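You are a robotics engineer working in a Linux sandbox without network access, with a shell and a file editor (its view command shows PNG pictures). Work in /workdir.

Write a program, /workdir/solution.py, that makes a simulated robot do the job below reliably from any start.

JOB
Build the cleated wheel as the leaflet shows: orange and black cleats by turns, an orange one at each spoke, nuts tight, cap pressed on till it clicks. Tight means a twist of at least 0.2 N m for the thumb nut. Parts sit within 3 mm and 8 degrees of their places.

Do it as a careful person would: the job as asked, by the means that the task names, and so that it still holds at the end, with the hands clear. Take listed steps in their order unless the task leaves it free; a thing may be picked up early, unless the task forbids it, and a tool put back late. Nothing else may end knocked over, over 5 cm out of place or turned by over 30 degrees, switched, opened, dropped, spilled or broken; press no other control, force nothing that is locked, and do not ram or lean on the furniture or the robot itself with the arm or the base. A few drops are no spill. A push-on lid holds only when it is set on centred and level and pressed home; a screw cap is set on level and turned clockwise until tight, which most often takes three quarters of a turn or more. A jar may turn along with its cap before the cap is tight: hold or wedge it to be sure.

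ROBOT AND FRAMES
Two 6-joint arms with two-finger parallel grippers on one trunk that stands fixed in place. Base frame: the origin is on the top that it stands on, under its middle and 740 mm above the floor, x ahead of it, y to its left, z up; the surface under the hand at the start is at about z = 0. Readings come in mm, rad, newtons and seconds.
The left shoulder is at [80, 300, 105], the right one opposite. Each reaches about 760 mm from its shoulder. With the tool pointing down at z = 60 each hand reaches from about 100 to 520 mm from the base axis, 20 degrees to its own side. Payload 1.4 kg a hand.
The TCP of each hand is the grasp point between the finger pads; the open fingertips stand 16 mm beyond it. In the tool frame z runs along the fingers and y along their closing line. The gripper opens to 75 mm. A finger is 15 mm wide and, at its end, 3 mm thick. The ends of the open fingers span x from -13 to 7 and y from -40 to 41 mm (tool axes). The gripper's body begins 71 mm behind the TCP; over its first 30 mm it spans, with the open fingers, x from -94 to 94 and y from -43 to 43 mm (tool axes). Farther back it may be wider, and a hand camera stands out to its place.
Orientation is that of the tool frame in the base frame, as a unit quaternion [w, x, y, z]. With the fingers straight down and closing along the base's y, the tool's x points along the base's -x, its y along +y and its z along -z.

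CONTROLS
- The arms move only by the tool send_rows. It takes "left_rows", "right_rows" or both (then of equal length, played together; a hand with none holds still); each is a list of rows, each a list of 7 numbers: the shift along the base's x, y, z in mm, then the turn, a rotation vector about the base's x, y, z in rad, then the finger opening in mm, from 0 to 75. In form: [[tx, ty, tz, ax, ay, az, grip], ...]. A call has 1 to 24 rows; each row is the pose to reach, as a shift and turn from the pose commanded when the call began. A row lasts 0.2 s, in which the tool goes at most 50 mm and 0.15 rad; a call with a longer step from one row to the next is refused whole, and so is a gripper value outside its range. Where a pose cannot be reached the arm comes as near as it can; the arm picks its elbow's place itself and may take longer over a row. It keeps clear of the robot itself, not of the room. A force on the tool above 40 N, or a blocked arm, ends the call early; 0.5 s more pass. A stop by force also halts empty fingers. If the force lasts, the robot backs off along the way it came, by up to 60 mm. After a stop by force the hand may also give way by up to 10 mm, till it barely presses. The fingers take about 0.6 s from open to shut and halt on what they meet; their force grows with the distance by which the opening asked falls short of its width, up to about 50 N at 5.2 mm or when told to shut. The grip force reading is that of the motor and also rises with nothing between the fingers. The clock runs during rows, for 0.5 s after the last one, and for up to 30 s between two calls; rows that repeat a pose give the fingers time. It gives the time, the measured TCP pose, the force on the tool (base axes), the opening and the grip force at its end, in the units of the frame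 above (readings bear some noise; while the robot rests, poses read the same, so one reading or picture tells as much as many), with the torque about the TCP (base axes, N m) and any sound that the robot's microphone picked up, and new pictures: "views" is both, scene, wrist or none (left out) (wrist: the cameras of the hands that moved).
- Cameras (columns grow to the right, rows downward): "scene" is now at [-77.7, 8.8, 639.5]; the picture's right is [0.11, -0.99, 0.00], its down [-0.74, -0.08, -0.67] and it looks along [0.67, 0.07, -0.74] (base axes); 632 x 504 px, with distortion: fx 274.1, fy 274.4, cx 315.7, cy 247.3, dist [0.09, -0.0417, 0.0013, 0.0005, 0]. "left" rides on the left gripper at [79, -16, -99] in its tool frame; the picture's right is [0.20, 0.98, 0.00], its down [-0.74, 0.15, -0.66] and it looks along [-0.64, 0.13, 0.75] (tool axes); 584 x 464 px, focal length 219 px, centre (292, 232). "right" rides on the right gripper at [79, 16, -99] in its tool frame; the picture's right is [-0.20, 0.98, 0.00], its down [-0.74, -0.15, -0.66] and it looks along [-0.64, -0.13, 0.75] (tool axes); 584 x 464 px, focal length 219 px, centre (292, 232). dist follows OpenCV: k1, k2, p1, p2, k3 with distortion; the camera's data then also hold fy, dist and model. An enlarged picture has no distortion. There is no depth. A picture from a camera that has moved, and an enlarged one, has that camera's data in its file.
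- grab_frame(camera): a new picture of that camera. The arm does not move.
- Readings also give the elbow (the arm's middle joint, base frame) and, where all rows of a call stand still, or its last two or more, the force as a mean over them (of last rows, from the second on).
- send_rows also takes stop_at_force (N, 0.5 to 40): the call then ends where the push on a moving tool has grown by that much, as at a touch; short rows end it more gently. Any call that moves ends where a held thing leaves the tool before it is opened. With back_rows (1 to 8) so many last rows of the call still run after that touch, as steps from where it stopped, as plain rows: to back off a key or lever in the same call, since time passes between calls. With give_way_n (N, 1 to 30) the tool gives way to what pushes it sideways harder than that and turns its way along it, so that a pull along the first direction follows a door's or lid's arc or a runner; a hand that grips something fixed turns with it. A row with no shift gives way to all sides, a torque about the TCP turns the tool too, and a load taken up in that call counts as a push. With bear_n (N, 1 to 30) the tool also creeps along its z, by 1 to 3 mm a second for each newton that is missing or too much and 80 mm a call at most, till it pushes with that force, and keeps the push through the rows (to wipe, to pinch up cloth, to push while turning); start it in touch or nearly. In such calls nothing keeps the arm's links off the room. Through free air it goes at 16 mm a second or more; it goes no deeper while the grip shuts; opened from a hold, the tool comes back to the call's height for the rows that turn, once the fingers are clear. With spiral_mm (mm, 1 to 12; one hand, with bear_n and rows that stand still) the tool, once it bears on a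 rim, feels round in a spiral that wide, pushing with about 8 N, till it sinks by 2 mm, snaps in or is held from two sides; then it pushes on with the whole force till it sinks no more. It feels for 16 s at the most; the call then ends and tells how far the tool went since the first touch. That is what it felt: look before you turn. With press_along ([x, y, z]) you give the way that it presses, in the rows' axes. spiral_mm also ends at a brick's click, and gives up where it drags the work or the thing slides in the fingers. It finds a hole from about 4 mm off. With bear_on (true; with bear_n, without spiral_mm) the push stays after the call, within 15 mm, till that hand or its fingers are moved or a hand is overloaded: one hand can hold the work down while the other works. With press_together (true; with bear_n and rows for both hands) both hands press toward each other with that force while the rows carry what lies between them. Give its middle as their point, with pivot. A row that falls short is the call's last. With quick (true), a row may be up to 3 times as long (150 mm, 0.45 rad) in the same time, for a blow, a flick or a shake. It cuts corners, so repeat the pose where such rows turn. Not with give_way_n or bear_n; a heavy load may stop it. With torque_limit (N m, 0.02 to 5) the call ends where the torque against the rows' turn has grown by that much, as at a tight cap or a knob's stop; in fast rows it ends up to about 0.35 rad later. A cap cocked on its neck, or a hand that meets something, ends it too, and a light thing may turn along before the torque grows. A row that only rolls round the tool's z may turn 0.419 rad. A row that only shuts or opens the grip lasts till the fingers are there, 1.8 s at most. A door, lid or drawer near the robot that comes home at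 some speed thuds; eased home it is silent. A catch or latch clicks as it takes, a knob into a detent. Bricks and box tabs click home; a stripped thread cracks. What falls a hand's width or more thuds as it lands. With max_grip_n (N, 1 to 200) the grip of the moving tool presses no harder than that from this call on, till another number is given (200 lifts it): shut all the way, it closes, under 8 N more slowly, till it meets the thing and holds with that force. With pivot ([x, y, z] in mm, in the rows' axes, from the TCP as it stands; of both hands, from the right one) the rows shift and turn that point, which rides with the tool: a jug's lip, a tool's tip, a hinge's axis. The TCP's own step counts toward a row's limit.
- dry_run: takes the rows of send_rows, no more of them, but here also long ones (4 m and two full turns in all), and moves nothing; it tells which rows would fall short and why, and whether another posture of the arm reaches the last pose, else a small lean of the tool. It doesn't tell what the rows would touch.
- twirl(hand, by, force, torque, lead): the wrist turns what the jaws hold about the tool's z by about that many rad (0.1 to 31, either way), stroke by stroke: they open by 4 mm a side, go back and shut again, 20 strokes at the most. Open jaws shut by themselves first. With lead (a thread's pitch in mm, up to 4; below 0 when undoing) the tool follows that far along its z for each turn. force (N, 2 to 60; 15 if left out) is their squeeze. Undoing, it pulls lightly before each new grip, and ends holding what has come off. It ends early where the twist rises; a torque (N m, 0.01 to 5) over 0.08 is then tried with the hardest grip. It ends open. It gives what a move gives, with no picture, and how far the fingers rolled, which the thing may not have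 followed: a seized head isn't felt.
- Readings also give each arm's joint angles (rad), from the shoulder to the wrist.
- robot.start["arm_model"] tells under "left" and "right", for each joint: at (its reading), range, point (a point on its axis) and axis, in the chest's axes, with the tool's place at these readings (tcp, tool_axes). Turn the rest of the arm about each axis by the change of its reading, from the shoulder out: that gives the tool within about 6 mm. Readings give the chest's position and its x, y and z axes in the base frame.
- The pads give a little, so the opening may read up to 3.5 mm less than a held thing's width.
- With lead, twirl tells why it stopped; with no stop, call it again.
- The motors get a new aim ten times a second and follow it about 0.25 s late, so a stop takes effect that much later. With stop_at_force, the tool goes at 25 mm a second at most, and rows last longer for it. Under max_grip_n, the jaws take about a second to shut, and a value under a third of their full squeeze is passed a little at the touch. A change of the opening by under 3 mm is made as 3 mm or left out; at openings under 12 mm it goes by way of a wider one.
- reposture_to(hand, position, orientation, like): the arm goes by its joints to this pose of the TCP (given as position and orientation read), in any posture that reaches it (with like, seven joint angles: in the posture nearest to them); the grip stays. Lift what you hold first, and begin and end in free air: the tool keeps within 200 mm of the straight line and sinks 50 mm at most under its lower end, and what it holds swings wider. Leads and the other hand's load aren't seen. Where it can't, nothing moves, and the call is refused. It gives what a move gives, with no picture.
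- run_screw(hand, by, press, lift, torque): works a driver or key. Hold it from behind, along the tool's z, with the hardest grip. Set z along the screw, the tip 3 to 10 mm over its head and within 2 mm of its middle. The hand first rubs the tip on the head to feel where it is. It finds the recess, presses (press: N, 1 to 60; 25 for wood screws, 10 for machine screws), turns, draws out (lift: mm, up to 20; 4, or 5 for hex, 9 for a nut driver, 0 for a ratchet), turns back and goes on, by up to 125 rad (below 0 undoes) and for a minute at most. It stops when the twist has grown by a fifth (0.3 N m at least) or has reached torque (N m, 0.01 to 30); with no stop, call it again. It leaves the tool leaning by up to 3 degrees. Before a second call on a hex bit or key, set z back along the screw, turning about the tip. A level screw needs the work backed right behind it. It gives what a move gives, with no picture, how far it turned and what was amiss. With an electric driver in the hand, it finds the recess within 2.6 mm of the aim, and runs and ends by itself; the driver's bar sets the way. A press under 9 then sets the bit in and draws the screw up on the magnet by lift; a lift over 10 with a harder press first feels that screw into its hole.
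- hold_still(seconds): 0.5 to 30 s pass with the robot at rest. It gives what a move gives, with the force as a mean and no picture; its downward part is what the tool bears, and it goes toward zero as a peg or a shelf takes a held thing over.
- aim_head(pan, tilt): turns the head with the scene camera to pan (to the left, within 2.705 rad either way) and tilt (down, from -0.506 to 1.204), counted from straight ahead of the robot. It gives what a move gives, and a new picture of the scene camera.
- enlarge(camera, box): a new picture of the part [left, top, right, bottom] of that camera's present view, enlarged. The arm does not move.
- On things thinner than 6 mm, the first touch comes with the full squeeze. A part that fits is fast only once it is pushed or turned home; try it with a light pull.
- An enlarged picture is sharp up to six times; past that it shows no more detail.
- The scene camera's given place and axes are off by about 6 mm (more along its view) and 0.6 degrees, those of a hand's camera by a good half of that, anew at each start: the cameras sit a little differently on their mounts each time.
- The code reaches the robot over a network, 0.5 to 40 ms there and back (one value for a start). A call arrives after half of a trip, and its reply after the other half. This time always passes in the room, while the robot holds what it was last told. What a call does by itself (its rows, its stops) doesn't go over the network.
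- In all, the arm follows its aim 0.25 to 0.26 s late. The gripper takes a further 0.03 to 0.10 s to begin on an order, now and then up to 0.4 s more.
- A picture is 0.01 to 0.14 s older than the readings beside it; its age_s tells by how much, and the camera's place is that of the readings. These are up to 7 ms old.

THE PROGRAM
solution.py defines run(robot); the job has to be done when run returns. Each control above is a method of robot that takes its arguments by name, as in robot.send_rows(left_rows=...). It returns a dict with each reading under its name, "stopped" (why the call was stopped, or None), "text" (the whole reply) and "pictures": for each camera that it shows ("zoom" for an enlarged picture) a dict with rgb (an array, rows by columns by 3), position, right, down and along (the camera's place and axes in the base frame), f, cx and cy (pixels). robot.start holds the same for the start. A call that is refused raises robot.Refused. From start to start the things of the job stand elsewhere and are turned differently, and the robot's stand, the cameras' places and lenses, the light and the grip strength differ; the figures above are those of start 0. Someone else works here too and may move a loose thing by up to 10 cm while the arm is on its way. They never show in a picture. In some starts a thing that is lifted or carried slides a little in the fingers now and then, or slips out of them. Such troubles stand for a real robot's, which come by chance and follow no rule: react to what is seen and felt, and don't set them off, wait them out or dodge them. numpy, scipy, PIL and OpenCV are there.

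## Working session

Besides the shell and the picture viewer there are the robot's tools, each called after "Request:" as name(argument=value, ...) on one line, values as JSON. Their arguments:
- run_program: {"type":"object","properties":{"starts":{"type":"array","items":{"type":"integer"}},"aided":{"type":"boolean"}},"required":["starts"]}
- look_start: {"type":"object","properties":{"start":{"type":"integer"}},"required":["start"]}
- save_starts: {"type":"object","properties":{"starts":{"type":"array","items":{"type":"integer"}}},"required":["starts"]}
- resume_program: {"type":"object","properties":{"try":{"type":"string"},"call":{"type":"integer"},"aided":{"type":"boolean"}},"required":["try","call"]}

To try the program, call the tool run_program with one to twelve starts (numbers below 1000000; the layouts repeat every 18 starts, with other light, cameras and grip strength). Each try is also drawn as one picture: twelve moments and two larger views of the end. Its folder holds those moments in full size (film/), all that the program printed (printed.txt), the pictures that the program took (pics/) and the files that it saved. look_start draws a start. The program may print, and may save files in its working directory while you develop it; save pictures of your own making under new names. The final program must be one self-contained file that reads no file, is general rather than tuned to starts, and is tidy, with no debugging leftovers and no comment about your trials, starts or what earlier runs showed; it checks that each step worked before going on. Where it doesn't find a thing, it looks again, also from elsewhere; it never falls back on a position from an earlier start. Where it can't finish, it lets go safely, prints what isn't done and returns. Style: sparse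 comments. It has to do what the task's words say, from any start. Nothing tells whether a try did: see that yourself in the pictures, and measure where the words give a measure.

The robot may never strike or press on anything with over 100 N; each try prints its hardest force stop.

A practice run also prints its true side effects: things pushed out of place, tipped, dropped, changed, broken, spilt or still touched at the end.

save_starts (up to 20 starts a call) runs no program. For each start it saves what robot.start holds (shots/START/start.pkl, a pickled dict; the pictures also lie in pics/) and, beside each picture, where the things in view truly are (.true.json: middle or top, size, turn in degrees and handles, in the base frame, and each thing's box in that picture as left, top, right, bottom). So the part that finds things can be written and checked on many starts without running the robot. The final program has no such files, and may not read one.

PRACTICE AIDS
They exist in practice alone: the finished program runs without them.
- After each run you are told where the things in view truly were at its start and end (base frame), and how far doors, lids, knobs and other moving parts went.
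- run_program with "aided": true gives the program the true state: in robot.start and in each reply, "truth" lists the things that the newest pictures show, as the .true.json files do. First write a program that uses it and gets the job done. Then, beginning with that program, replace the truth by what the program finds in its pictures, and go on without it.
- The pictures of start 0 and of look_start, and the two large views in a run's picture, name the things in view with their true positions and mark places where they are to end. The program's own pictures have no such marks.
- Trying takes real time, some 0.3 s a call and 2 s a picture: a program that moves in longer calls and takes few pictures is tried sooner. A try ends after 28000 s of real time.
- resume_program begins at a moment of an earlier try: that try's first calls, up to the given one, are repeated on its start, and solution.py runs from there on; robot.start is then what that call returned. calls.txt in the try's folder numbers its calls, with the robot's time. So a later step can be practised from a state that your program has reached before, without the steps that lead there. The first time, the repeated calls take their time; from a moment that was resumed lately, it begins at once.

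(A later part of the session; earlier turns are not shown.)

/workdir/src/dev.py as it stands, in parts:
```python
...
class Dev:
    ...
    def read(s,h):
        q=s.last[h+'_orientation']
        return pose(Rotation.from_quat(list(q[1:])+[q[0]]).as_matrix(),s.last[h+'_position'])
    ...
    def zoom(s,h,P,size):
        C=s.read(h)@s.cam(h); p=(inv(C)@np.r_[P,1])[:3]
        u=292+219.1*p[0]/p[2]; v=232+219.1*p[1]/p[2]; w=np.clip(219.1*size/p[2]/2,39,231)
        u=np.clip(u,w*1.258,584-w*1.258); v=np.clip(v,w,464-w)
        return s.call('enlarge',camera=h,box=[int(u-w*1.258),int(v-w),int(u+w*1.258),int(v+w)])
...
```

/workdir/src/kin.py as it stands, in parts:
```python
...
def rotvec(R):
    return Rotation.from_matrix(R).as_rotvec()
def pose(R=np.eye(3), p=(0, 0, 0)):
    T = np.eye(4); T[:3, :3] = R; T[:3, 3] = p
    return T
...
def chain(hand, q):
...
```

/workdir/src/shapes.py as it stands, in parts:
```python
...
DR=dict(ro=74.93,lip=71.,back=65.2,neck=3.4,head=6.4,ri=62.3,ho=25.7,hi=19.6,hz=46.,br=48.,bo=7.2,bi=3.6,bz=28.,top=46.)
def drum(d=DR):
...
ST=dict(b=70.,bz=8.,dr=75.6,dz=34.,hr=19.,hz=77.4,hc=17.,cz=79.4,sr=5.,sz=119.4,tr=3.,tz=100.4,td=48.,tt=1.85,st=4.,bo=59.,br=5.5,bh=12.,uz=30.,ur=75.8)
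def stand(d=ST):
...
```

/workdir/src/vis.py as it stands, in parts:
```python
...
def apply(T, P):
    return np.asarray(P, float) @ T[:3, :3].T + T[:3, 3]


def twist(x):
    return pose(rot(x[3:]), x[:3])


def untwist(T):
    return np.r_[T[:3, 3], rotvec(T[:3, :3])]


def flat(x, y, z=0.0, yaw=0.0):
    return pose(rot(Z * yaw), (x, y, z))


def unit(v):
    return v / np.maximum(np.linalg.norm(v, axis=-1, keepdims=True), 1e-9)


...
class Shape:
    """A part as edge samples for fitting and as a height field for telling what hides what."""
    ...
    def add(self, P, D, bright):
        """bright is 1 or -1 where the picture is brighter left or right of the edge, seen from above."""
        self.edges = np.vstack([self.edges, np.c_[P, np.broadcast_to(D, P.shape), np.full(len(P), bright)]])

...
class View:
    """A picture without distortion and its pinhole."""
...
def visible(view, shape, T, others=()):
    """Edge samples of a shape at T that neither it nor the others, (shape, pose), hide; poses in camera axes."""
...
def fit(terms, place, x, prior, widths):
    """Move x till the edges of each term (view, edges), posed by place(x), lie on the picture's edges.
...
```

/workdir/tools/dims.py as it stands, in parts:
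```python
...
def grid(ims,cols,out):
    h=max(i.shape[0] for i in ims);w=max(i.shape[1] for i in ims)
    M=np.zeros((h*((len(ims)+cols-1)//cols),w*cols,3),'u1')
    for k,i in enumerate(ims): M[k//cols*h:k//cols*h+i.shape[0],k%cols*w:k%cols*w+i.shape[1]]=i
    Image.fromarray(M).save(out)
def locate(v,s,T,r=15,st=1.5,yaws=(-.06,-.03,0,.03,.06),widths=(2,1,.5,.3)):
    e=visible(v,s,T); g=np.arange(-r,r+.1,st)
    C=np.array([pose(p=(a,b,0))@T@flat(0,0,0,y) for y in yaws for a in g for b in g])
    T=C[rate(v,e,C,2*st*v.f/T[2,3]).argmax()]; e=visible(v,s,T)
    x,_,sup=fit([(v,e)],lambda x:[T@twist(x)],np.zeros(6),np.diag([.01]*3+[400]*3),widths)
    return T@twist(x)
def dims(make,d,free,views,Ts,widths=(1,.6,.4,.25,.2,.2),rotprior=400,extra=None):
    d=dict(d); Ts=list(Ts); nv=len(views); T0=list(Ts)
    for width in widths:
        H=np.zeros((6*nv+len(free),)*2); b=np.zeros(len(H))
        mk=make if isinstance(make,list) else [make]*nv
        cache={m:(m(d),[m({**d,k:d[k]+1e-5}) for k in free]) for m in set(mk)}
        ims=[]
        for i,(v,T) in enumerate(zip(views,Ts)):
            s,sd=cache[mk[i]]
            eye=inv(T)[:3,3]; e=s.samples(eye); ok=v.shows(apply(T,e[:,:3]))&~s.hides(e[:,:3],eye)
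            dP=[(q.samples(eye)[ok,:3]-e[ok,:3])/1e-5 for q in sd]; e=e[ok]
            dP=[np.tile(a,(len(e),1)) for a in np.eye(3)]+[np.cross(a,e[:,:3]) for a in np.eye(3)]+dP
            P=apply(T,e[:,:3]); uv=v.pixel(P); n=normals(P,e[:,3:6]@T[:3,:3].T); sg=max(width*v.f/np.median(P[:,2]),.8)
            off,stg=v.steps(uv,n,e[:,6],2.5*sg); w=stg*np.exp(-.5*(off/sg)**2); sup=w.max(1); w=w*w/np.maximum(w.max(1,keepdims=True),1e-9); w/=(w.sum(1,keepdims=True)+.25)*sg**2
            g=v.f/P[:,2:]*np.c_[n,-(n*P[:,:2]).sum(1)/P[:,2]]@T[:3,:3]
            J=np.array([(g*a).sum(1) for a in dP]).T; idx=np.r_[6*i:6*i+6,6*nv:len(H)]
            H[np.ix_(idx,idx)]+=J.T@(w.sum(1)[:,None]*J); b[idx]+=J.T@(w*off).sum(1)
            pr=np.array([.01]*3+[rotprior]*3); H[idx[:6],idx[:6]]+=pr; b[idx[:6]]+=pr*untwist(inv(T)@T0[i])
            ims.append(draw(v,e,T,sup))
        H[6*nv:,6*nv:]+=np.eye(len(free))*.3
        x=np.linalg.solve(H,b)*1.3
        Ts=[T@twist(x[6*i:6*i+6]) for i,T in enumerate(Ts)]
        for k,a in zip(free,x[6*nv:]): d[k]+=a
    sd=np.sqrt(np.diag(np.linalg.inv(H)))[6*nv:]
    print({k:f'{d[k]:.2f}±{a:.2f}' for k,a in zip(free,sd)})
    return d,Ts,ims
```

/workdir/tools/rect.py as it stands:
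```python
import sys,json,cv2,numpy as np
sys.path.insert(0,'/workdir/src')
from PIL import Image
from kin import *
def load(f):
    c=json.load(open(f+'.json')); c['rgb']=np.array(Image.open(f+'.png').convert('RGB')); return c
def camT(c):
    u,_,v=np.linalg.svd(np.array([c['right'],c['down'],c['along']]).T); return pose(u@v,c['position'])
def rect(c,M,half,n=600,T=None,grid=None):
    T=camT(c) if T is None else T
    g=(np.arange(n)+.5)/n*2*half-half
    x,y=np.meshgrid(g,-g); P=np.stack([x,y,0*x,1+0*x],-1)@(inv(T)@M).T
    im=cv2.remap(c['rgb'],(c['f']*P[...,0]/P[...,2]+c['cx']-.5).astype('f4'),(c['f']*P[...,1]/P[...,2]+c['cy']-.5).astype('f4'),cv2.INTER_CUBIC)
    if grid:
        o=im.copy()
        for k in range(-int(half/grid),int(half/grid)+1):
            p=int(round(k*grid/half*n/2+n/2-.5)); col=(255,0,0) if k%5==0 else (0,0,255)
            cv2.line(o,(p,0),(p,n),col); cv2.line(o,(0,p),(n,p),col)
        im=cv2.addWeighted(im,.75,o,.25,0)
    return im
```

```bash
cd /workdir; ls runs; P=runs/006_start0/pics; python3 - <<'EOF'
import glob,sys
sys.path.insert(0,'tools')
from dims import *
fs=sorted(glob.glob('runs/006_start0/pics/*zoom.png'))
print([f[-12:-9] for f in fs[:14]])
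grid([(255*(np.array(Image.open(fs[i]).convert('RGB'))/255)**.6).astype('u1') for i in (0,4,5,8,10,12)],3,'tmp/a.png')
EOF
```

```text
002_start0
003_start0
004_start0
005_start0
006_start0
006_start18
006_start36
['007', '008', '011', '012', '014', '015', '017', '018', '022', '024', '026', '028', '032', '038']
```

View /workdir/tmp/a.png

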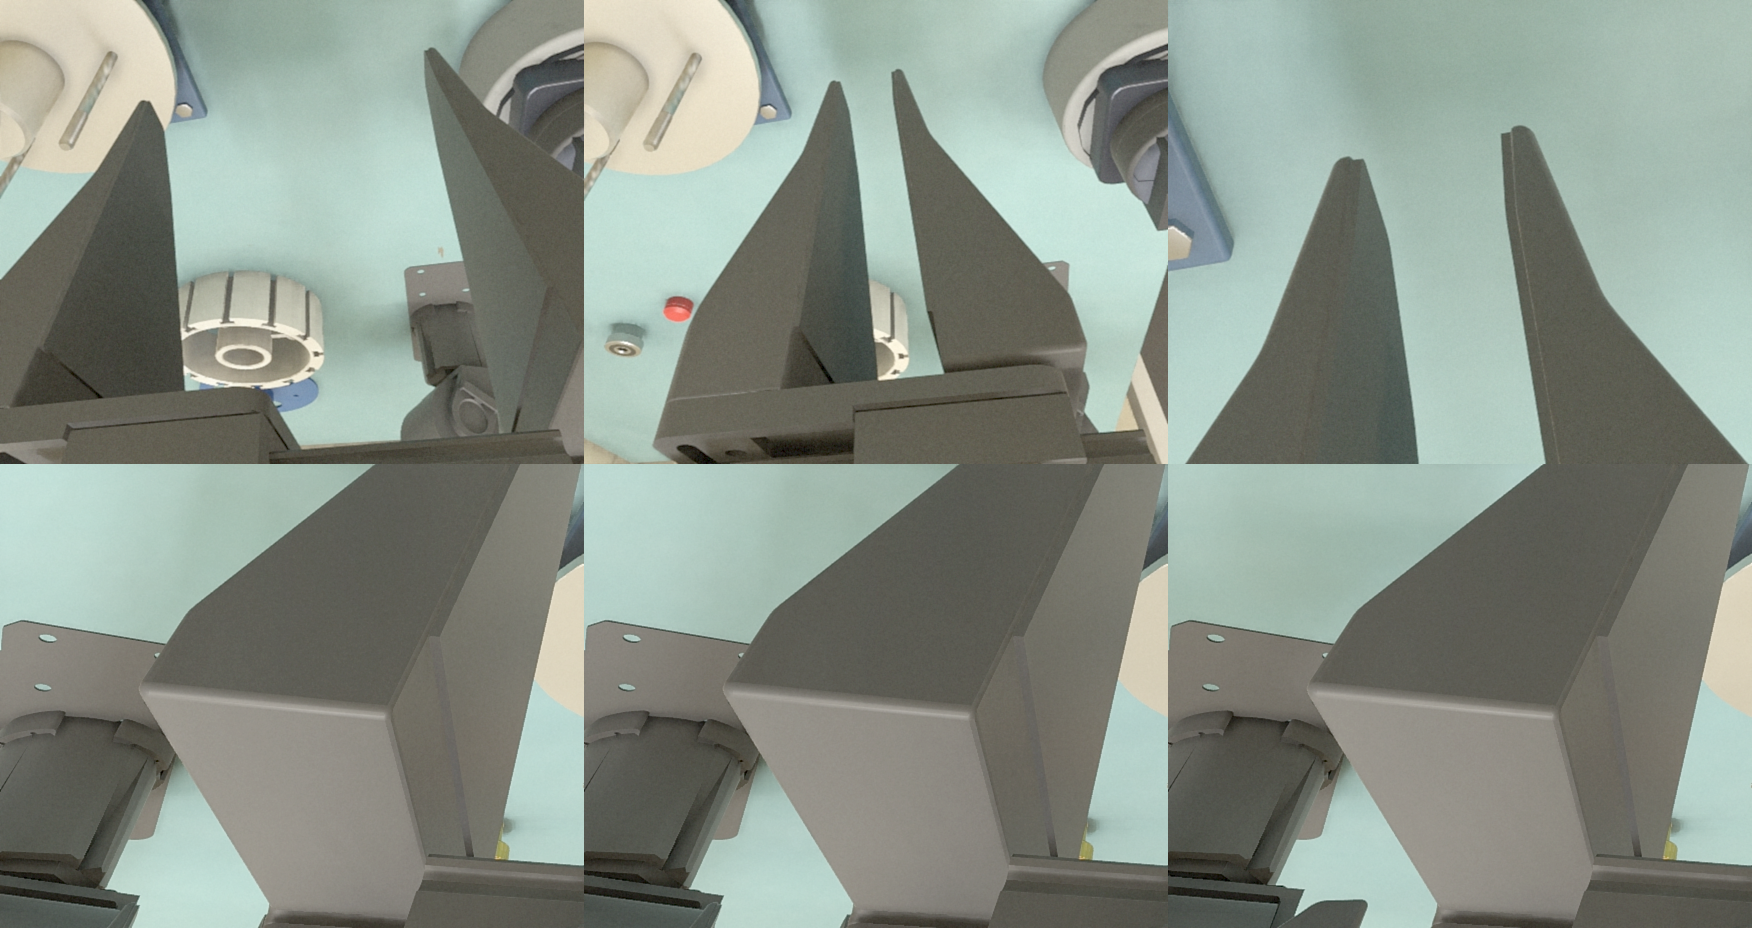

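```bash
cd /workdir; for s in 0 18 36; do ls -l --time-style=full-iso runs/006_start$s/{solution.py,log.pkl,film.png} | awk '{print $7,$9}'; done
python3 - <<'EOF'
s=open('tools/dims.py').read()
s=s.replace("rotprior=400,extra=None):","rotprior=400,group=None,posprior=.01):\n    group=group or list(range(len(views)))")
s=s.replace("idx=np.r_[6*i:6*i+6,6*nv:len(H)]","idx=np.r_[6*group[i]:6*group[i]+6,6*nv:len(H)]")
s=s.replace("pr=np.array([.01]*3","pr=np.array([posprior]*3")
s=s.replace("x=np.linalg.solve(H,b)*1.3","x=np.linalg.solve(H+1e-6*np.eye(len(H)),b)*1.3")
s=s.replace("Ts=[T@twist(x[6*i:6*i+6]) for i,T in enumerate(Ts)]","Ts=[T@twist(x[6*i:6*i+6]) for i,T in zip(group,Ts)]")
open('tools/dims.py','w').write(s)
EOF
cat > tmp/f1.py <<'EOF'
import sys,glob,pickle; sys.path.insert(0,'tools')
from dims import *
fs=sorted(glob.glob('runs/006_start0/pics/*zoom.png'))
vs=[View(load(f[:-4])) for f in fs[:8]]
log=pickle.load(open('runs/006_start0/log.pkl','rb'))
print([l[4]['right_opening'] for l in log if l[1]=='enlarge'][:8])
M=pose(rot(np.array([-514.3,-633.1,1689.5])/1000),(79.9,17.1,-99.05))
def tri(obs):
    A=[];b=[]
    for i,g,sg,uv in obs:
        d=unit(M[:3,:3]@np.r_[(np.array(uv)-vs[i].centre)/vs[i].f,1]); Q=np.eye(3)-np.outer(d,d)
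        A.append(Q@np.diag([1,sg,1])); b.append(Q@(M[:3,3]-sg*g/2*Y))
    return np.linalg.lstsq(np.vstack(A),np.concatenate(b),rcond=None)[:2]
print('tip in',tri([(0,75,-1,(150,101)),(0,75,1,(424,51)),(5,14,-1,(1362-1168,159)),(5,14,1,(1501-1168,134))]))
print('tip out',tri([(0,75,-1,(139,102)),(0,75,1,(435,50)),(5,14,-1,(1336-1168,160)),(5,14,1,(1531-1168,127))]))
print('knee',tri([(0,75,-1,(103,175)),(0,75,1,(477,110)),(5,14,-1,(1264-1168,350)),(5,14,1,(1607-1168,300))]))
print('knee2',tri([(4,14,-1,(698-584,312)),(4,14,1,(1070-584,293))]))
print('base',tri([(4,14,-1,(669-584,398)),(4,14,1,(1086-584,347))]))
print('padend',tri([(0,75,-1,(42,346)),(0,75,1,(546,288)),(4,14,-1,(799-584,326)),(4,14,1,(927-584,312))]))
for i,g,sg,uv in [(0,75,-1,(159,120)),(0,75,-1,(165,150)),(0,75,-1,(172,200)),(0,75,-1,(179,300)),(0,75,-1,(184,390)),(0,75,1,(428,95)),(0,75,1,(455,220)),(0,75,1,(475,330)),(0,75,1,(497,420))]:
    d=unit(M[:3,:3]@np.r_[(np.array(uv)-vs[i].centre)/vs[i].f,1]); print(M[:3,3]+d*(sg*g/2-M[1,3])/d[1])
EOF
python3 tmp/f1.py
```

```text
00:00:00.000000000 runs/006_start0/film.png
06:13:03.534923786 runs/006_start0/log.pkl
06:09:56.349605137 runs/006_start0/solution.py
00:00:00.000000000 runs/006_start18/film.png
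06:13:03.106923805 runs/006_start18/log.pkl
06:09:56.649869875 runs/006_start18/solution.py
00:00:00.000000000 runs/006_start36/film.png
06:12:53.794924223 runs/006_start36/log.pkl
06:09:56.826616617 runs/006_start36/solution.py
[75.1, 75.1, 44.9, 44.9, 13.9, 13.9, 0.0, 0.0]
tip in (array([10.06, -0.27,  7.55]), array([0.7]))
tip out (array([10.31,  2.53,  7.41]), array([0.6]))
knee (array([  7.34,   7.39, -15.8 ]), array([4.25]))
knee2 (array([  0.81,  27.36, -52.42]), array([6.82]))
base (array([  4.75,  26.07, -66.61]), array([1.86]))
padend (array([  9.06,   3.56, -59.85]), array([0.38]))
[  2.48 -37.5    7.84]
[ -4.74 -37.5    2.93]
[-15.33 -37.5   -6.84]
[-31.9  -37.5  -28.65]
[-44.83 -37.5  -47.09]
[-3.73 37.5   7.41]
[-20.41  37.5  -22.37]
[-37.49  37.5  -42.14]
[-43.16  37.5  -59.85]
```

```bash
cd /workdir; cat >> src/shapes.py <<'EOF'
FI=dict(x0=10.,z0=7.6,y0=2.9,x1=7.5,y1=7.4,z1=-15.8,x2=5.,y2=26.,z2=-54.,i0=0.,bx0=2.5,bx1=-4.5,bz1=5.,bx2=-13.,bz2=-8.,bx3=-26.,bz3=-26.,bx4=-42.,bz4=-45.,x3=7.,z3=-50.)
def fingers(d,g):
    s=Shape(80,1.5)
    for sg in (1,-1):
        f=lambda x,y,z:(x,sg*(g/2+y),z)
        outer=[f(d['x0'],d['i0'],d['z0']),f(d['x0'],d['y0'],d['z0']),f(d['x1'],d['y1'],d['z1']),f(d['x2'],d['y2'],d['z2'])]
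        inner=[f(d['bx0'],d['i0'],d['z0'])]+[f(d[f'bx{k}'],d['i0'],d[f'bz{k}']) for k in (1,2,3,4)]
        if sg==1 and g<34: inner=[outer[0],f(d['x1'],d['i0'],d['z1']),f(d['x3'],d['i0'],d['z3'])]
        for k,(a,b) in enumerate([*zip(outer,outer[1:]),*zip(inner,inner[1:])]):
            n=4 if k==0 else 14
            a,b=np.array(a),np.array(b); s.add(a+np.outer(np.linspace(.15,.85,n),b-a),unit(b-a),0)
    return s
EOF
cat > tmp/f2.py <<'EOF'
import sys,glob,pickle; sys.path.insert(0,'tools')
from dims import *
MO={'right':pose(rot(np.array([-514.3,-633.1,1689.5])/1000),(79.9,17.1,-99.05)),'left':pose(rot(np.array([-599,-488.3,1303.3])/1000),(78.05,-16.65,-99.9))}
mk={g:(lambda d,g=g:fingers(d,g)) for g in (75.1,44.9,13.9,0)}
vs=[];ms=[];gr=[];Ts=[]
for k,s in enumerate((0,18,36)):
    fs=sorted(glob.glob(f'runs/006_start{s}/pics/*zoom.png'))[:6]
    v=[View(load(f[:-4])) for f in fs]; m=[mk[g] for g in (75.1,75.1,44.9,44.9,13.9,13.9)]
    T=inv(MO['right'])
    terms=[(a,visible(a,b(FI),T)) for a,b in zip(v,m)]
    x,_,_=fit(terms,lambda x:[T@twist(x)]*6,np.zeros(6),np.diag([.01]*3+[1e4]*3),(5,4,3,2,1,.5)); print(x[:3],np.degrees(x[3:]))
    vs+=v;ms+=m;gr+=[k]*6;Ts+=[T@twist(x)]*6
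d,Ts,ims=dims(ms,FI,[k for k in FI if k not in('bz2','bz3','bz4','z3','z2')],vs,Ts,widths=(1,1,.6,.6,.4,.4,.3,.3,.2,.2,.2),group=gr,rotprior=1e4,posprior=.05)
for T in Ts[::6]: x=untwist(MO['right']@T); print(x[:3],np.degrees(x[3:]))
grid([ims[0],ims[2],ims[5]],3,'tmp/a.png')
for h in MO:
    xs=[]
    for s in range(18):
        v=View(pickle.load(open(f'shots/{s}/start.pkl','rb'))['pictures'][h]); T=inv(MO[h])
        x,_,sup=fit([(v,fingers(d,75.1).edges)],lambda x:[T@twist(x)],np.zeros(6),np.diag([.01]*3+[1e3]*3),(5,4,3,2,1,.5))
        Mt=inv(T@twist(x)); xs.append(np.r_[x[:3],Mt[:3,3]-MO[h][:3,3],np.degrees(x[3:]),sup[0].mean()])
    print(h,np.mean(xs,0),np.std(xs,0),xs[0])
EOF
python3 tmp/f2.py
```

```text
[-0.02 -0.37  1.61] [-0.21 -0.2  -0.73]
[-3.05  2.02  6.11] [-0.89 -0.61 -0.66]
[-1.84 -0.26 11.37] [-0.75 -0.24 -0.59]Traceback (most recent call last):
  File "/workdir/tmp/f2.py", line 13, in <module>
    d,Ts,ims=dims(ms,FI,[k for k in FI if k not in('bz2','bz3','bz4','z3','z2')],vs,Ts,widths=(1,1,.6,.6,.4,.4,.3,.3,.2,.2,.2),group=gr,rotprior=1e4,posprior=.05)
             ~~~~^^^^^^^^^^^^^^^^^^^^^^^^^^^^^^^^^^^^^^^^^^^^^^^^^^^^^^^^^^^^^^^^^^^^^^^^^^^^^^^^^^^^^^^^^^^^^^^^^^^^^^^^^^^^^^^^^^^^^^^^^^^^^^^^^^^^^^^^^^^^^^^^^
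  File "/workdir/tools/dims.py", line 48, in dims
    sd=np.sqrt(np.diag(np.linalg.inv(H)))[6*nv:]
                       ~~~~~~~~~~~~~^^^
    ainv = _umath_linalg.inv(a, signature=signature)
    raise LinAlgError("Singular matrix")
numpy.linalg.LinAlgError: Singular matrix
```

View /workdir/tmp/a.png

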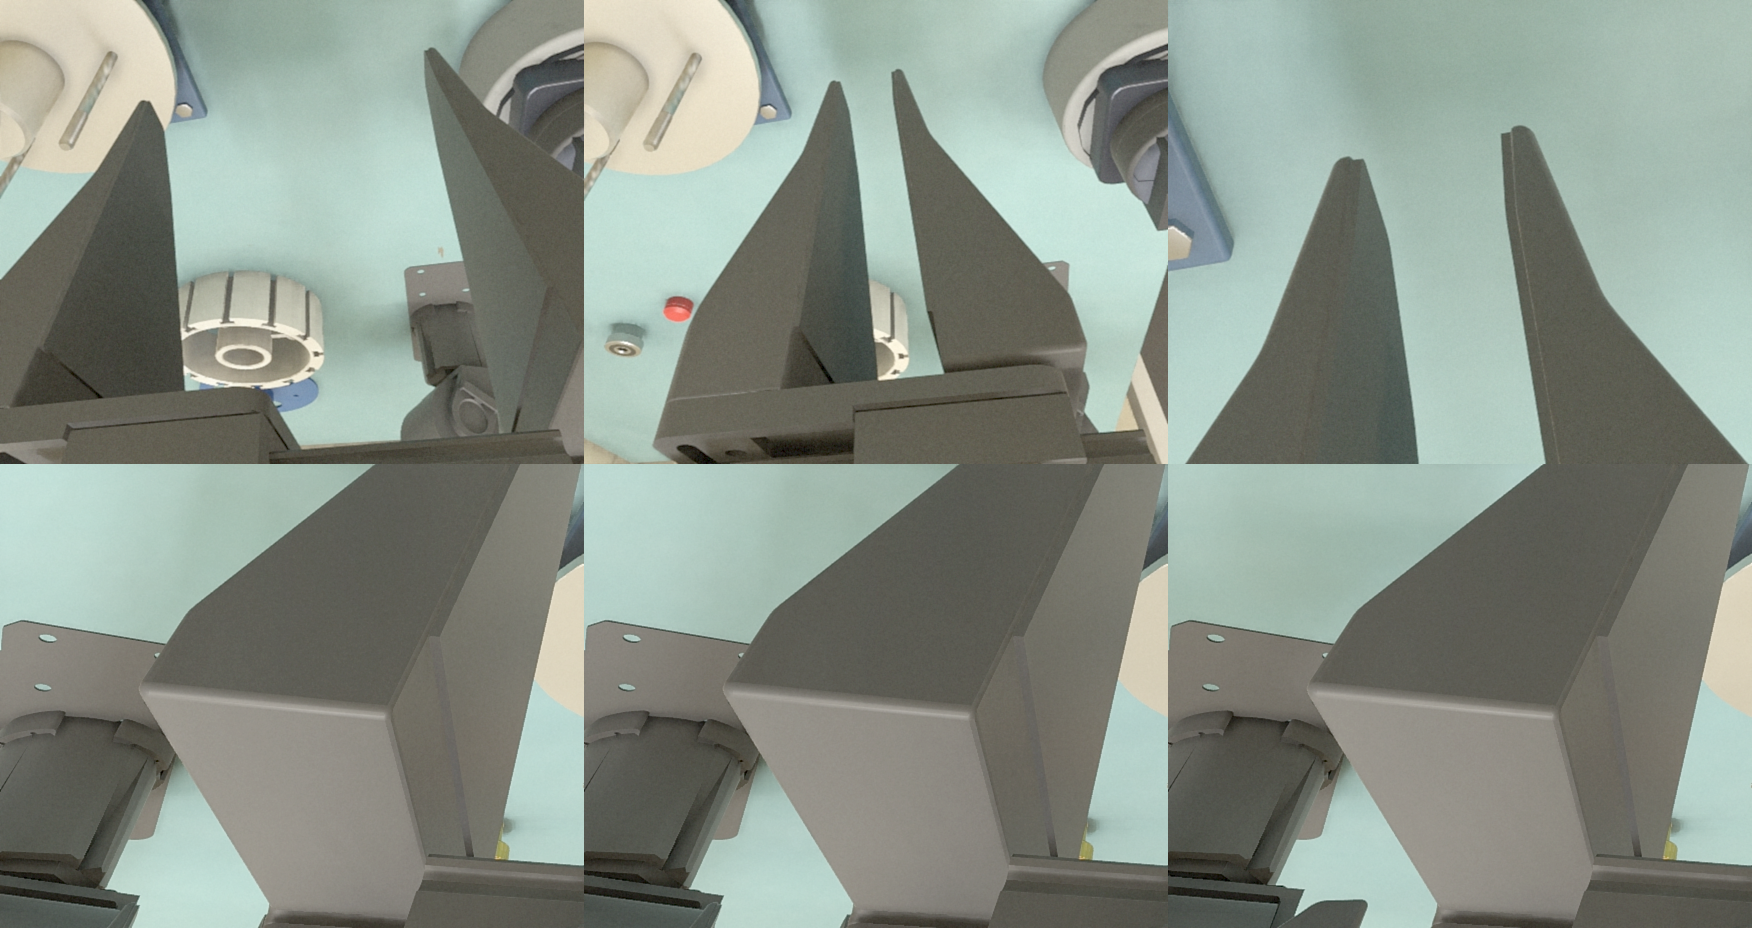

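```bash
cd /workdir; sed -i 's/np.linalg.inv(H)))/np.linalg.inv(H+1e-6*np.eye(len(H)))))/' tools/dims.py; python3 tmp/f2.py; python3 - <<'EOF'
import pickle,numpy as np
for h in ('left','right'):
    a=[pickle.load(open(f'/workdir/shots/{s}/start.pkl','rb'))['pictures'][h]['rgb'].max(2)<60 for s in range(8)]
    print(h,[ (np.flatnonzero(m[270,100:480])[[0,-1]]+100).tolist() for m in a])
EOF
```

```text
[-0.02 -0.37  1.61] [-0.21 -0.2  -0.73]
[-3.05  2.02  6.11] [-0.89 -0.61 -0.66]
[-1.84 -0.26 11.37] [-0.75 -0.24 -0.59]
{'x0': '9.47±0.58', 'z0': '6.36±0.56', 'y0': '3.04±0.04', 'x1': '9.55±0.57', 'y1': '7.68±0.06', 'z1': '-21.01±0.58', 'x2': '10.33±0.59', 'y2': '20.58±0.24', 'i0': '0.37±0.02', 'bx0': '-2.46±0.61', 'bx1': '-3.59±0.88', 'bz1': '5.27±0.82', 'bx2': '-15.23±0.61', 'bx3': '-26.65±0.58', 'bx4': '-37.23±0.62', 'x3': '-44.14±1.43'}
[-0.45 -0.51  3.51] [ 0.73 -0.27 -0.33]
[-3.5   1.91  8.07] [-0.09 -0.68 -0.37]
[-2.28 -0.41 13.4 ] [ 0.13 -0.07 -0.24]
right [-3.28  0.19  8.76  2.72  1.7  -8.87 -0.25 -0.13 -0.98  0.86] [2.53 1.41 3.22 2.22 1.69 3.28 0.22 0.23 0.32 0.03] [-0.14 -0.64  2.9  -0.04  1.79 -2.83  0.25  0.11 -1.14  0.8 ]
left [-4.15  0.1   7.88  3.77 -2.3  -7.8   0.38 -0.02  1.03  0.83] [3.57 1.97 2.42 3.37 2.29 2.4  0.16 0.23 0.28 0.05] [-6.09  3.11  8.68  5.69 -7.01 -8.21  0.67  0.15  1.79  0.8 ]
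left [[100, 398], [157, 389], [123, 411], [128, 414], [141, 386], [124, 401], [151, 399], [131, 400]]
right [[185, 394], [186, 400], [182, 455], [184, 452], [191, 478], [183, 438], [184, 395], [192, 433]]
```

View /workdir/tmp/a.png

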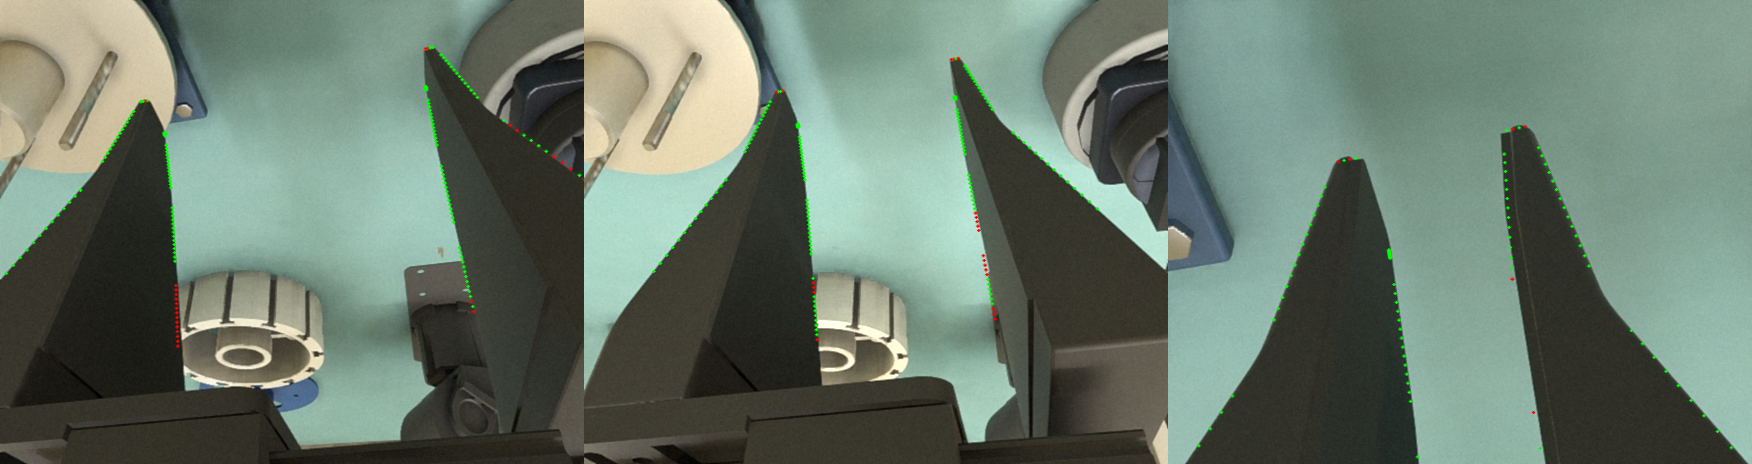

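```bash
cd /workdir; python3 - <<'EOF'
s=open('src/shapes.py').read()
s=s[:s.index('FI=dict')]+'''
FI=dict(x0=6.,z0=15.,y0=3.,x1=6.,y1=7.7,z1=-12.5,x2=6.5,y2=22.,z2=-50.,i0=0.,sl=0.,bx0=-6.,bx2=-19.,bz2=0.,bx3=-31.,bz3=-18.,bx4=-42.,bz4=-32.,bx5=-55.,bz5=-42.)
def fingers(d,g):
    s=Shape(80,1.5)
    for sg in (1,-1):
        f=lambda x,y,z:(x,sg*(g/2+y),z)
        p=lambda x,z:f(x,d['i0']+d['sl']*(15-z)/60,z)
        outer=[p(d['x0'],d['z0']),f(d['x0'],d['y0'],d['z0']),f(d['x1'],d['y1'],d['z1']),f(d['x2'],d['y2'],d['z2'])]
        inner=[outer[0],p(d['bx0'],d['z0'])]+[p(d[f'bx{k}'],d[f'bz{k}']) for k in (2,3,4,5)]
        if sg==1 and g<34: inner=[outer[0],p(d['x1'],d['z1']),p(d['x2'],d['z2'])]
        for k,(a,b) in enumerate([*zip(outer,outer[1:]),*zip(inner,inner[1:])]):
            n=4 if k==0 else 14
            a,b=np.array(a),np.array(b); s.add(a+np.outer(np.linspace(.15,.85,n),b-a),unit(b-a),0)
    return s
'''
open('src/shapes.py','w').write(s)
s=open('tmp/f2.py').read()
s=s.replace("'z3',","'bz5',").replace("widths=(1,1,.6,.6,.4,.4,.3,.3,.2,.2,.2)","widths=(1.5,1,1,1,.6,.6,.6,.4,.4,.3,.3,.2,.2,.2)")
open('tmp/f2.py','w').write(s)
EOF
python3 tmp/f2.py
cat > tmp/c1.py <<'EOF'
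import sys,glob,pickle; sys.path.insert(0,'tools')
from dims import *
DR.update(lip=70.7,back=65.4,neck=3.43,head=6.38,ri=61.85,ho=26,hi=19.45,hz=45.7,bo=8,bi=3.4,bz=27.7)
ST.update(b=69.6,bz=7.9,dr=75.7,dz=34,hz=77.5,cz=79.5,sr=4.9,sz=119.5,tz=100.5,br=5.3,bh=10.2,uz=29,ur=75.7)
S={'left':drum(),'right':stand()}
W={'left':flat(252,250,0,np.radians(-95)),'right':flat(278,-73,0,np.radians(-89.5))}
out={}
for s in (0,18,36):
    fs=sorted(glob.glob(f'runs/006_start{s}/pics/*zoom.png'))
    log=[l for l in pickle.load(open(f'runs/006_start{s}/log.pkl','rb')) if l[1]=='enlarge']
    for f,l in list(zip(fs,log))[13:-1]:
        h=l[2]['camera']; v=View(load(f[:-4])); best=None
        for dz in (0,8,-8):
            T=locate(v,S[h],inv(v.given)@pose(p=(0,0,dz))@W[h],r=20,st=2,yaws=(-.05,0,.05),widths=(4,3,2,1.5,1,.5,.3))
            e=visible(v,S[h],T); x,info,sup=fit([(v,e)],lambda x:[T@twist(x)],np.zeros(6),np.diag([.01]*3+[100]*3),(.6,.3,.3)); T=T@twist(x)
            if best is None or sup[0].mean()>best[0]: best=(sup[0].mean(),T)
            if best[0]>.5: break
        out.setdefault((s,h),[]).append((best[0],best[1],v.given,np.delete(l[4][h+'_joint angles'],2),l[5][h]))
    for h in S: print(s,h,np.array([o[0] for o in out[s,h]]))
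pickle.dump(out,open('tmp/cal.pkl','wb'))
EOF
time python3 tmp/c1.py
```

```text
[ 3.62 -0.19 -6.19] [ 0.7  -1.03 -0.14]
[ 0.66  2.07 -1.64] [-0.08 -1.3  -0.12]
[ 1.81 -0.18  3.53] [ 0.14 -0.82 -0.13]
{'x0': '5.83±0.58', 'z0': '13.19±0.50', 'y0': '2.90±0.04', 'x1': '4.99±0.58', 'y1': '7.78±0.06', 'z1': '-13.35±0.54', 'x2': '4.70±0.59', 'y2': '22.74±0.24', 'i0': '-0.15±0.03', 'sl': '2.76±0.05', 'bx0': '-5.07±0.58', 'bx2': '-20.19±0.65', 'bx3': '-35.61±0.62', 'bx4': '-48.20±0.66', 'bx5': '-56.30±0.67'}
[ 3.78 -0.37 -4.08] [ 0.54 -0.95 -0.11]
[0.79 1.92 0.47] [-0.27 -1.38 -0.18]
[ 1.91 -0.34  5.79] [-0.06 -0.77  0.03]
right [ 0.68  0.52  1.26 -2.82 -0.68 -2.94  0.01 -1.22  0.1   0.88] [2.56 1.4  3.26 2.32 1.48 3.39 0.18 0.23 0.26 0.03] [ 3.86 -0.32 -4.67 -5.53 -0.1   3.28  0.42 -0.96 -0.21  0.89]
left [-0.19 -0.2   0.34 -1.77 -0.02 -1.81  0.14 -1.11 -0.02  0.86] [3.58 1.9  2.41 3.5  1.83 2.42 0.14 0.22 0.16 0.04] [-2.35  2.66  1.19  0.74 -3.44 -2.3   0.3  -0.87  0.17  0.83]
0 left [0.77 0.84 0.74 0.74 0.73 0.71 0.74 0.76 0.75 0.74 0.72 0.72 0.73 0.76 0.74 0.75 0.76 0.74 0.73 0.72 0.73 0.71 0.82 0.77 0.65 0.8  0.8  0.81 0.82 0.84 0.83 0.83 0.82
 0.8  0.79 0.81 0.8  0.81 0.81 0.8  0.8  0.81 0.81 0.66 0.84 0.82 0.83 0.72]
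0 right [0.67 0.69 0.69 0.65 0.68 0.7  0.67 0.7  0.71 0.67 0.69 0.69 0.66 0.69 0.7  0.69 0.67 0.7  0.68 0.67 0.61 0.67 0.68 0.68 0.59 0.63 0.64 0.65 0.66 0.65 0.65 0.65 0.66
 0.65 0.65 0.64 0.62 0.63 0.63 0.65 0.65 0.65 0.65 0.65 0.65 0.58 0.58 0.58]
18 left [0.72 0.79 0.69 0.69 0.68 0.67 0.67 0.68 0.68 0.66 0.66 0.69 0.7  0.7  0.68 0.69 0.69 0.7  0.67 0.66 0.67 0.65 0.76 0.73 0.58 0.75 0.75 0.75 0.74 0.76 0.77 0.78 0.76
 0.74 0.73 0.73 0.75 0.74 0.74 0.74 0.74 0.74 0.74 0.59 0.78 0.76 0.76 0.67]
18 right [0.55 0.51 0.58 0.56 0.55 0.57 0.58 0.58 0.6  0.59 0.59 0.59 0.59 0.59 0.59 0.6  0.59 0.6  0.59 0.6  0.57 0.6  0.58 0.58 0.55 0.55 0.55 0.56 0.56 0.56 0.58 0.56 0.56
 0.55 0.55 0.55 0.54 0.55 0.53 0.53 0.55 0.56 0.57 0.53 0.62 0.52 0.55 0.55]
36 left [0.79 0.87 0.75 0.74 0.72 0.7  0.72 0.69 0.72 0.71 0.72 0.73 0.73 0.75 0.75 0.75 0.74 0.72 0.72 0.7  0.73 0.71 0.84 0.8  0.61 0.79 0.78 0.79 0.82 0.84 0.84 0.83 0.83
 0.82 0.79 0.77 0.79 0.82 0.79 0.8  0.79 0.78 0.82 0.63 0.85 0.81 0.84 0.71]
36 right [0.66 0.71 0.71 0.7  0.73 0.71 0.72 0.73 0.75 0.72 0.73 0.71 0.71 0.7  0.71 0.71 0.7  0.69 0.71 0.72 0.62 0.69 0.68 0.68 0.62 0.65 0.66 0.65 0.67 0.67 0.66 0.67 0.67
 0.67 0.66 0.67 0.66 0.65 0.65 0.66 0.66 0.65 0.67 0.67 0.68 0.62 0.62 0.6 ]
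real	1m17.174s
user	1m13.944s
sys	0m3.246s
```

View /workdir/tmp/a.png

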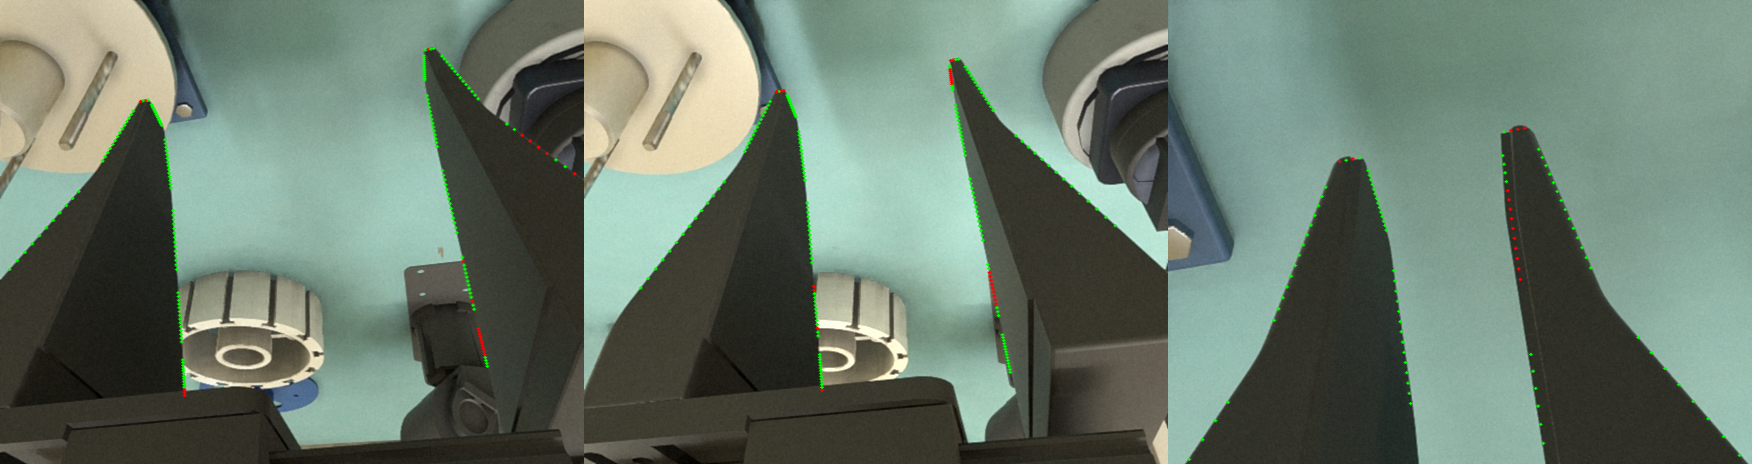

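```bash
cd /workdir; cat > tmp/c2.py <<'EOF'
import sys,glob,pickle; sys.path.insert(0,'tools')
from dims import *
from scipy.optimize import least_squares
np.set_printoptions(precision=1)
MO={'right':pose(rot(np.array([-514.3,-633.1,1689.5])/1000),(79.9,17.1,-99.05)),'left':pose(rot(np.array([-599,-488.3,1303.3])/1000),(78.05,-16.65,-99.9))}
W={'left':flat(252,250,0,np.radians(-95)),'right':flat(278,-73,0,np.radians(-89.5))}
FI.update(x0=5.83,z0=13.19,y0=2.9,x1=4.99,y1=7.78,z1=-13.35,x2=4.7,y2=22.74,i0=-.15,sl=2.76,bx0=-5.07,bx2=-20.19,bx3=-35.61,bx4=-48.2,bx5=-56.3)
G=twist(np.array([.25,.15,.8,0,np.radians(-1.17),0]))
out=pickle.load(open('tmp/cal.pkl','rb'))
def grav(h,q):
    F,A=chain(h,q)
    ms=[(1,1.3,(0,0,130)),(2,1.0,(125,0,50)),(3,.45,(50,0,0)),(4,.35,(30,0,0)),(5,.8,(85,0,-25))]
    return np.array([sum(np.cross(apply(F[k],c)-F[j][:3,3],-Z*9.81e-3*m)@A[j] for k,m,c in ms if k>=j) for j in range(6)])
def jac(h,q):
    F,A=chain(h,q); return np.vstack([np.array([np.cross(A[j],F[6][:3,3]-F[j][:3,3]) for j in range(6)]).T,A.T])
for (s,h),data in out.items():
    v=View(load(f'runs/006_start{s}/pics/000_{h}')); T=inv(MO[h])
    x,_,sup=fit([(v,fingers(FI,75.1).edges)],lambda x:[T@twist(x)@G],np.zeros(6),np.diag([.01]*3+[1e3]*3),(5,4,3,2,1,.5)); M=inv(T@twist(x))
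    qs=[ik(h,d[2]@inv(MO[h])) for d in data]; gs=[grav(h,q) for q in qs]
    def res(p,raw=False):
        r=[]
        for d,q,g in zip(data,qs,gs):
            A=fk(h,q+(p[:6]+p[6:12]*g)/1000); B=W[h]@flat(p[12],p[13],p[14],p[15]/1000)@inv(d[1])@inv(M)@twist(p[16:22]*[1,1,1,.001,.001,.001])
            r.append(np.r_[B[:3,3]-A[:3,3],rotvec(B[:3,:3]@A[:3,:3].T)])
        if raw: return np.array(r)
        return np.r_[(np.array(r)*[1,1,1,200,200,200]).ravel(),p[6:12]/10,p[12:16]/[1 if h=='left' else 10,1 if h=='left' else 10,.5,10],p[16:22]/[1,1,1,5,5,5]]
    r=least_squares(res,np.zeros(22)); R=res(r.x,True)
    print(s,h,'off',r.x[:6],'sag',r.x[6:12],'obj',r.x[12:16],'mnt',r.x[16:],'\n   rms',R.std(0)*[1,1,1,1e3,1e3,1e3], 'qread-qcam',1000*np.mean([d[3]-q for d,q in zip(data,qs)],0),1000*np.std([d[3]-q for d,q in zip(data,qs)],0))
    if s==0 and h=='left':
        for i,(q,rr) in enumerate(zip(qs,R)):
          if i<30 or i>42: print(i,np.linalg.solve(jac(h,q),rr)*1000,gs[i],np.clip(1000*(q-qs[i-1]),-99,99).round())
EOF
time python3 tmp/c2.py
```

```text
0 left off [ 13.5   1.  -31.4  14.1  18.3 -25.3] sag [ 0.  -0.1  5.7  3.2 -7.1  0.6] obj [-0.3 -2.   0.1  0.5] mnt [-0.4  0.3 -0.3 -3.9  0.5 -0.3] 
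   rms [0.3 0.6 0.2 1.5 1.2 2.3] qread-qcam [-0.2 -0.5  0.2 -0.1 -0.7 -0.5] [0.8 0.7 0.9 1.  0.8 0.7]
0 [ 2.3  1.5 -1.2  0.9  4.1 -1.8] [ 0.   4.1  5.3 -0.   0.1  0. ] [ 99.  99. -94.  99.  99.  99.]
1 [ 3.5  2.6 -1.3  1.5  2.3  2. ] [ 0.   3.6  5.3  0.1  0.1 -0. ] [-99. -72.  58. -99.  -9. -99.]
2 [-2.5 -0.7  0.2 -0.2  1.5  0.4] [ 0.   4.7  5.3 -0.  -0.1 -0. ] [ 99.  99. -99.  99. -99. -99.]
3 [-2.7  0.2 -0.4  0.4  0.4  0.1] [ 0.   4.8  5.3 -0.  -0.1 -0. ] [ 9. 10. -6. -8.  1. -1.]
4 [-2.3  0.8 -1.3  0.9 -0.3 -0. ] [ 0.   4.9  5.3  0.  -0.1  0. ] [ 13.   7.  -8. -14.  11.   7.]
5 [-3.3 -0.1 -1.   1.5 -0.4 -1.3] [ 0.   5.   5.3  0.  -0.1  0. ] [ 19.  11. -10. -16.  11.  17.]
6 [-2.5 -0.2 -0.5  0.8 -0.4 -0.5] [ 0.   5.2  5.3  0.1 -0.1  0. ] [ 11.  12. -18.  -4.   7.   9.]
7 [-2.7 -0.4 -0.4  0.9 -0.5 -0.5] [ 0.   5.2  5.4  0.1 -0.1  0. ] [ 14.   2.  -5. -17.   9.  11.]
8 [ 2.4  0.5 -0.6 -0.2  0.2 -0.5] [ 0.   5.2  5.4  0.1 -0.1  0. ] [-7. -1.  0.  6. -1.  0.]
9 [ 2.5  0.5 -1.5  0.8  1.3  0.2] [ 0.   5.1  5.3  0.1 -0.1  0. ] [-12.  -3.   8.  10.  -9. -11.]
10 [ 3.1  1.1 -1.3  0.2  1.5  0.7] [ 0.   5.   5.3  0.  -0.1  0. ] [-14.  -9.  11.  16.  -7. -12.]
11 [ 2.7  0.5 -0.4 -0.3  1.8 -0.1] [ 0.   4.9  5.3  0.  -0.1  0. ] [ -6. -12.  11.   8.  -8.  -4.]
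12 [ 2.5  0.1 -0.6 -0.3  2.2  0.4] [ 0.   4.8  5.2 -0.  -0.1 -0. ] [-16.  -5.  11.  18. -10. -15.]
13 [ 2.8  0.3  0.6 -1.4  1.6  0.2] [ 0.   4.8  5.2 -0.  -0.1 -0. ] [-16.  -7.   3.  12. -13. -14.]
14 [ 3.6  1.  -0.9 -1.7  1.6  1.1] [ 0.   4.6  5.2 -0.1 -0.1 -0. ] [-14. -13.  19.  11. -10. -20.]
15 [-2.   0.1 -0.2 -0.   0.2 -0.6] [ 0.   4.7  5.2 -0.  -0.1 -0. ] [ 6.  2. -7. -3.  1.  5.]
16 [-1.8 -0.8 -0.2  1.  -0.2 -0.3] [ 0.   4.8  5.2 -0.  -0.1 -0. ] [ 10.   8.  -8. -12.   7.  10.]
17 [-1.3  0.1 -0.8  0.4 -0.  -0.2] [ 0.   4.8  5.3 -0.  -0.1 -0. ] [ 15.   8.  -9. -14.   9.  15.]
18 [-2.5 -0.5 -0.3  0.7 -0.3 -0.8] [ 0.   4.9  5.3  0.  -0.1  0. ] [ 12.   8. -14.  -8.  10.  10.]
19 [-3.6  0.8 -1.6  1.3 -0.3 -1.4] [ 0.   5.   5.3  0.1 -0.1  0. ] [ 17.   8.  -9. -19.  11.  15.]
20 [ 1.1  0.7  0.3  0.5 -1.5 -1.5] [ 0.   3.7  5.4  0.1  0.1 -0. ] [-99. -99.  99. -99. -99.  99.]
21 [ 1.7 -0.4  2.2 -2.2 -3.3  2.3] [ 0.   2.7  5.5  0.3  0.1 -0. ] [-69. -99.  70.  -4.  64. -17.]
22 [-2.1 -1.   1.1 -0.6 -1.5 -0.1] [ 0.   2.8  5.4  0.2 -0.   0. ] [ 99.  21. -82.  55.  99.  99.]
23 [ 2.2 -4.   3.8 -3.3  1.3  0. ] [ 0.  -0.1  5.6  0.7  0.  -0. ] [-99. -99.  99. -45. -79.  99.]
24 [ 2.1  0.8 -0.7 -0.9 -0.2  0.4] [ 0.   4.8  5.2 -0.   0.  -0. ] [-99.  99. -99.  83. -99. -99.]
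25 [-3.3 -0.5  0.1 -1.  -2.4 -1.5] [ 0.   5.   5.1 -0.2 -0.1  0. ] [ 99.  42. -99.  99.  99.  99.]
26 [-3.   0.3 -0.2 -0.3 -2.  -1.1] [ 0.   5.1  5.1 -0.2 -0.1  0. ] [ 15.  10. -18.   2.  12.  14.]
27 [-1.8  1.4 -1.2  1.6 -1.1 -0.2] [ 0.   5.2  5.1 -0.2 -0.1  0. ] [ 13.   7.  -3. -16.   5.  12.]
28 [-2.6 -0.4 -0.1  1.2 -0.6  0.3] [ 0.   5.3  5.1 -0.2 -0.1  0. ] [ 15.  11. -13.  -7.  14.  13.]
29 [-1.1  0.7 -1.1  2.9  1.   2.3] [ 0.   5.4  5.1 -0.1 -0.1  0. ] [ 14.  10. -14. -11.   9.  12.]
43 [ 1.4 -1.2  0.9 -0.3 -1.6  1.4] [0.  3.5 5.5 0.3 0.  0. ] [-99. -99.  99. -99. -99. -99.]
44 [-3.2 -0.4  2.  -0.3  1.1 -0.5] [ 0.   2.3  5.4  0.2  0.1 -0. ] [ 99. -99. -32.  99.  99.  99.]
45 [ 2.  -1.9  1.3  0.4 -0.6 -0.7] [ 0.   3.1  5.4  0.2 -0.1  0. ] [-99.  99. -99. -76. -99. -99.]
46 [ 2.  -1.5  2.6 -1.3  0.6 -1.1] [ 0.   1.9  5.3  0.2  0.  -0. ] [-99. -99.  99.  23. -14.  99.]
47 [ 0.2 -2.9  1.6 -1.7 -1.4  0.3] [0.  2.1 5.7 0.5 0.  0. ] [-99.  -9.  45. -99. -99. -99.]
0 right off [  7.5  -0.9  41.  -27.7  15.8   6. ] sag [-0.  -0.2 -5.2  2.   2.3  0.1] obj [-0.3  1.6  0.1  0.3] mnt [ 0.7  0.5  0.4  1.8 -2.7 -0.4] 
   rms [0.5 0.4 0.2 1.3 1.5 2.2] qread-qcam [ 0.4 -0.6  1.3 -1.5  1.1  0.5] [0.8 0.6 1.  0.8 0.6 0.9]
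18 left off [ 12.4   3.5 -24.2  16.5  16.3 -25.7] sag [ 0.  -0.5  4.1  3.4 -5.4  0.6] obj [-0.3 -2.1  0.1  1.1] mnt [-0.4  0.3 -0.3 -3.9  3.5 -0.3] 
   rms [0.3 0.6 0.3 1.5 1.5 2.3] qread-qcam [-0.8  0.8 -0.8  1.5 -2.  -1. ] [0.8 0.8 1.  1.1 0.8 0.8]
18 right off [  6.9  -4.8  28.9 -25.8  15.2   7.8] sag [ 0.   0.4 -3.3  3.7  5.6  0.3] obj [1.7 2.2 0.  0.9] mnt [-0.6  0.1  0.1 -1.6  0.6 -0. ] 
   rms [0.5 0.5 0.3 1.  1.  1.9] qread-qcam [0.2 0.7 0.3 0.6 0.9 0.6] [0.9 0.8 1.  0.7 0.7 0.6]
36 left off [ 12.8   2.2 -18.7  13.6  18.1 -25.2] sag [-0.  -0.2  3.5  4.4 -5.9  0.3] obj [-0.4 -2.2  0.1 -0.3] mnt [-0.2  0.1 -0.4 -3.8  0.9 -0.2] 
   rms [0.3 0.6 0.2 1.3 1.4 2.2] qread-qcam [-0.7  0.3 -0.5  0.3 -1.   0.4] [0.9 0.8 1.  0.8 0.6 0.8]
36 right off [  7.9   0.3  35.5 -27.1  14.    6.4] sag [-0.  -0.2 -4.4  3.2  2.9  0.1] obj [-0.7  1.4  0.1  0.2] mnt [ 0.8  0.5  0.5  1.  -2.7 -0.5] 
   rms [0.5 0.4 0.2 1.2 1.3 2.4] qread-qcam [ 0.2 -0.9  1.  -0.5  0.  -1. ] [0.6 0.6 0.8 0.8 0.6 0.7]
real	0m12.065s
user	0m12.152s
sys	0m0.076s
```

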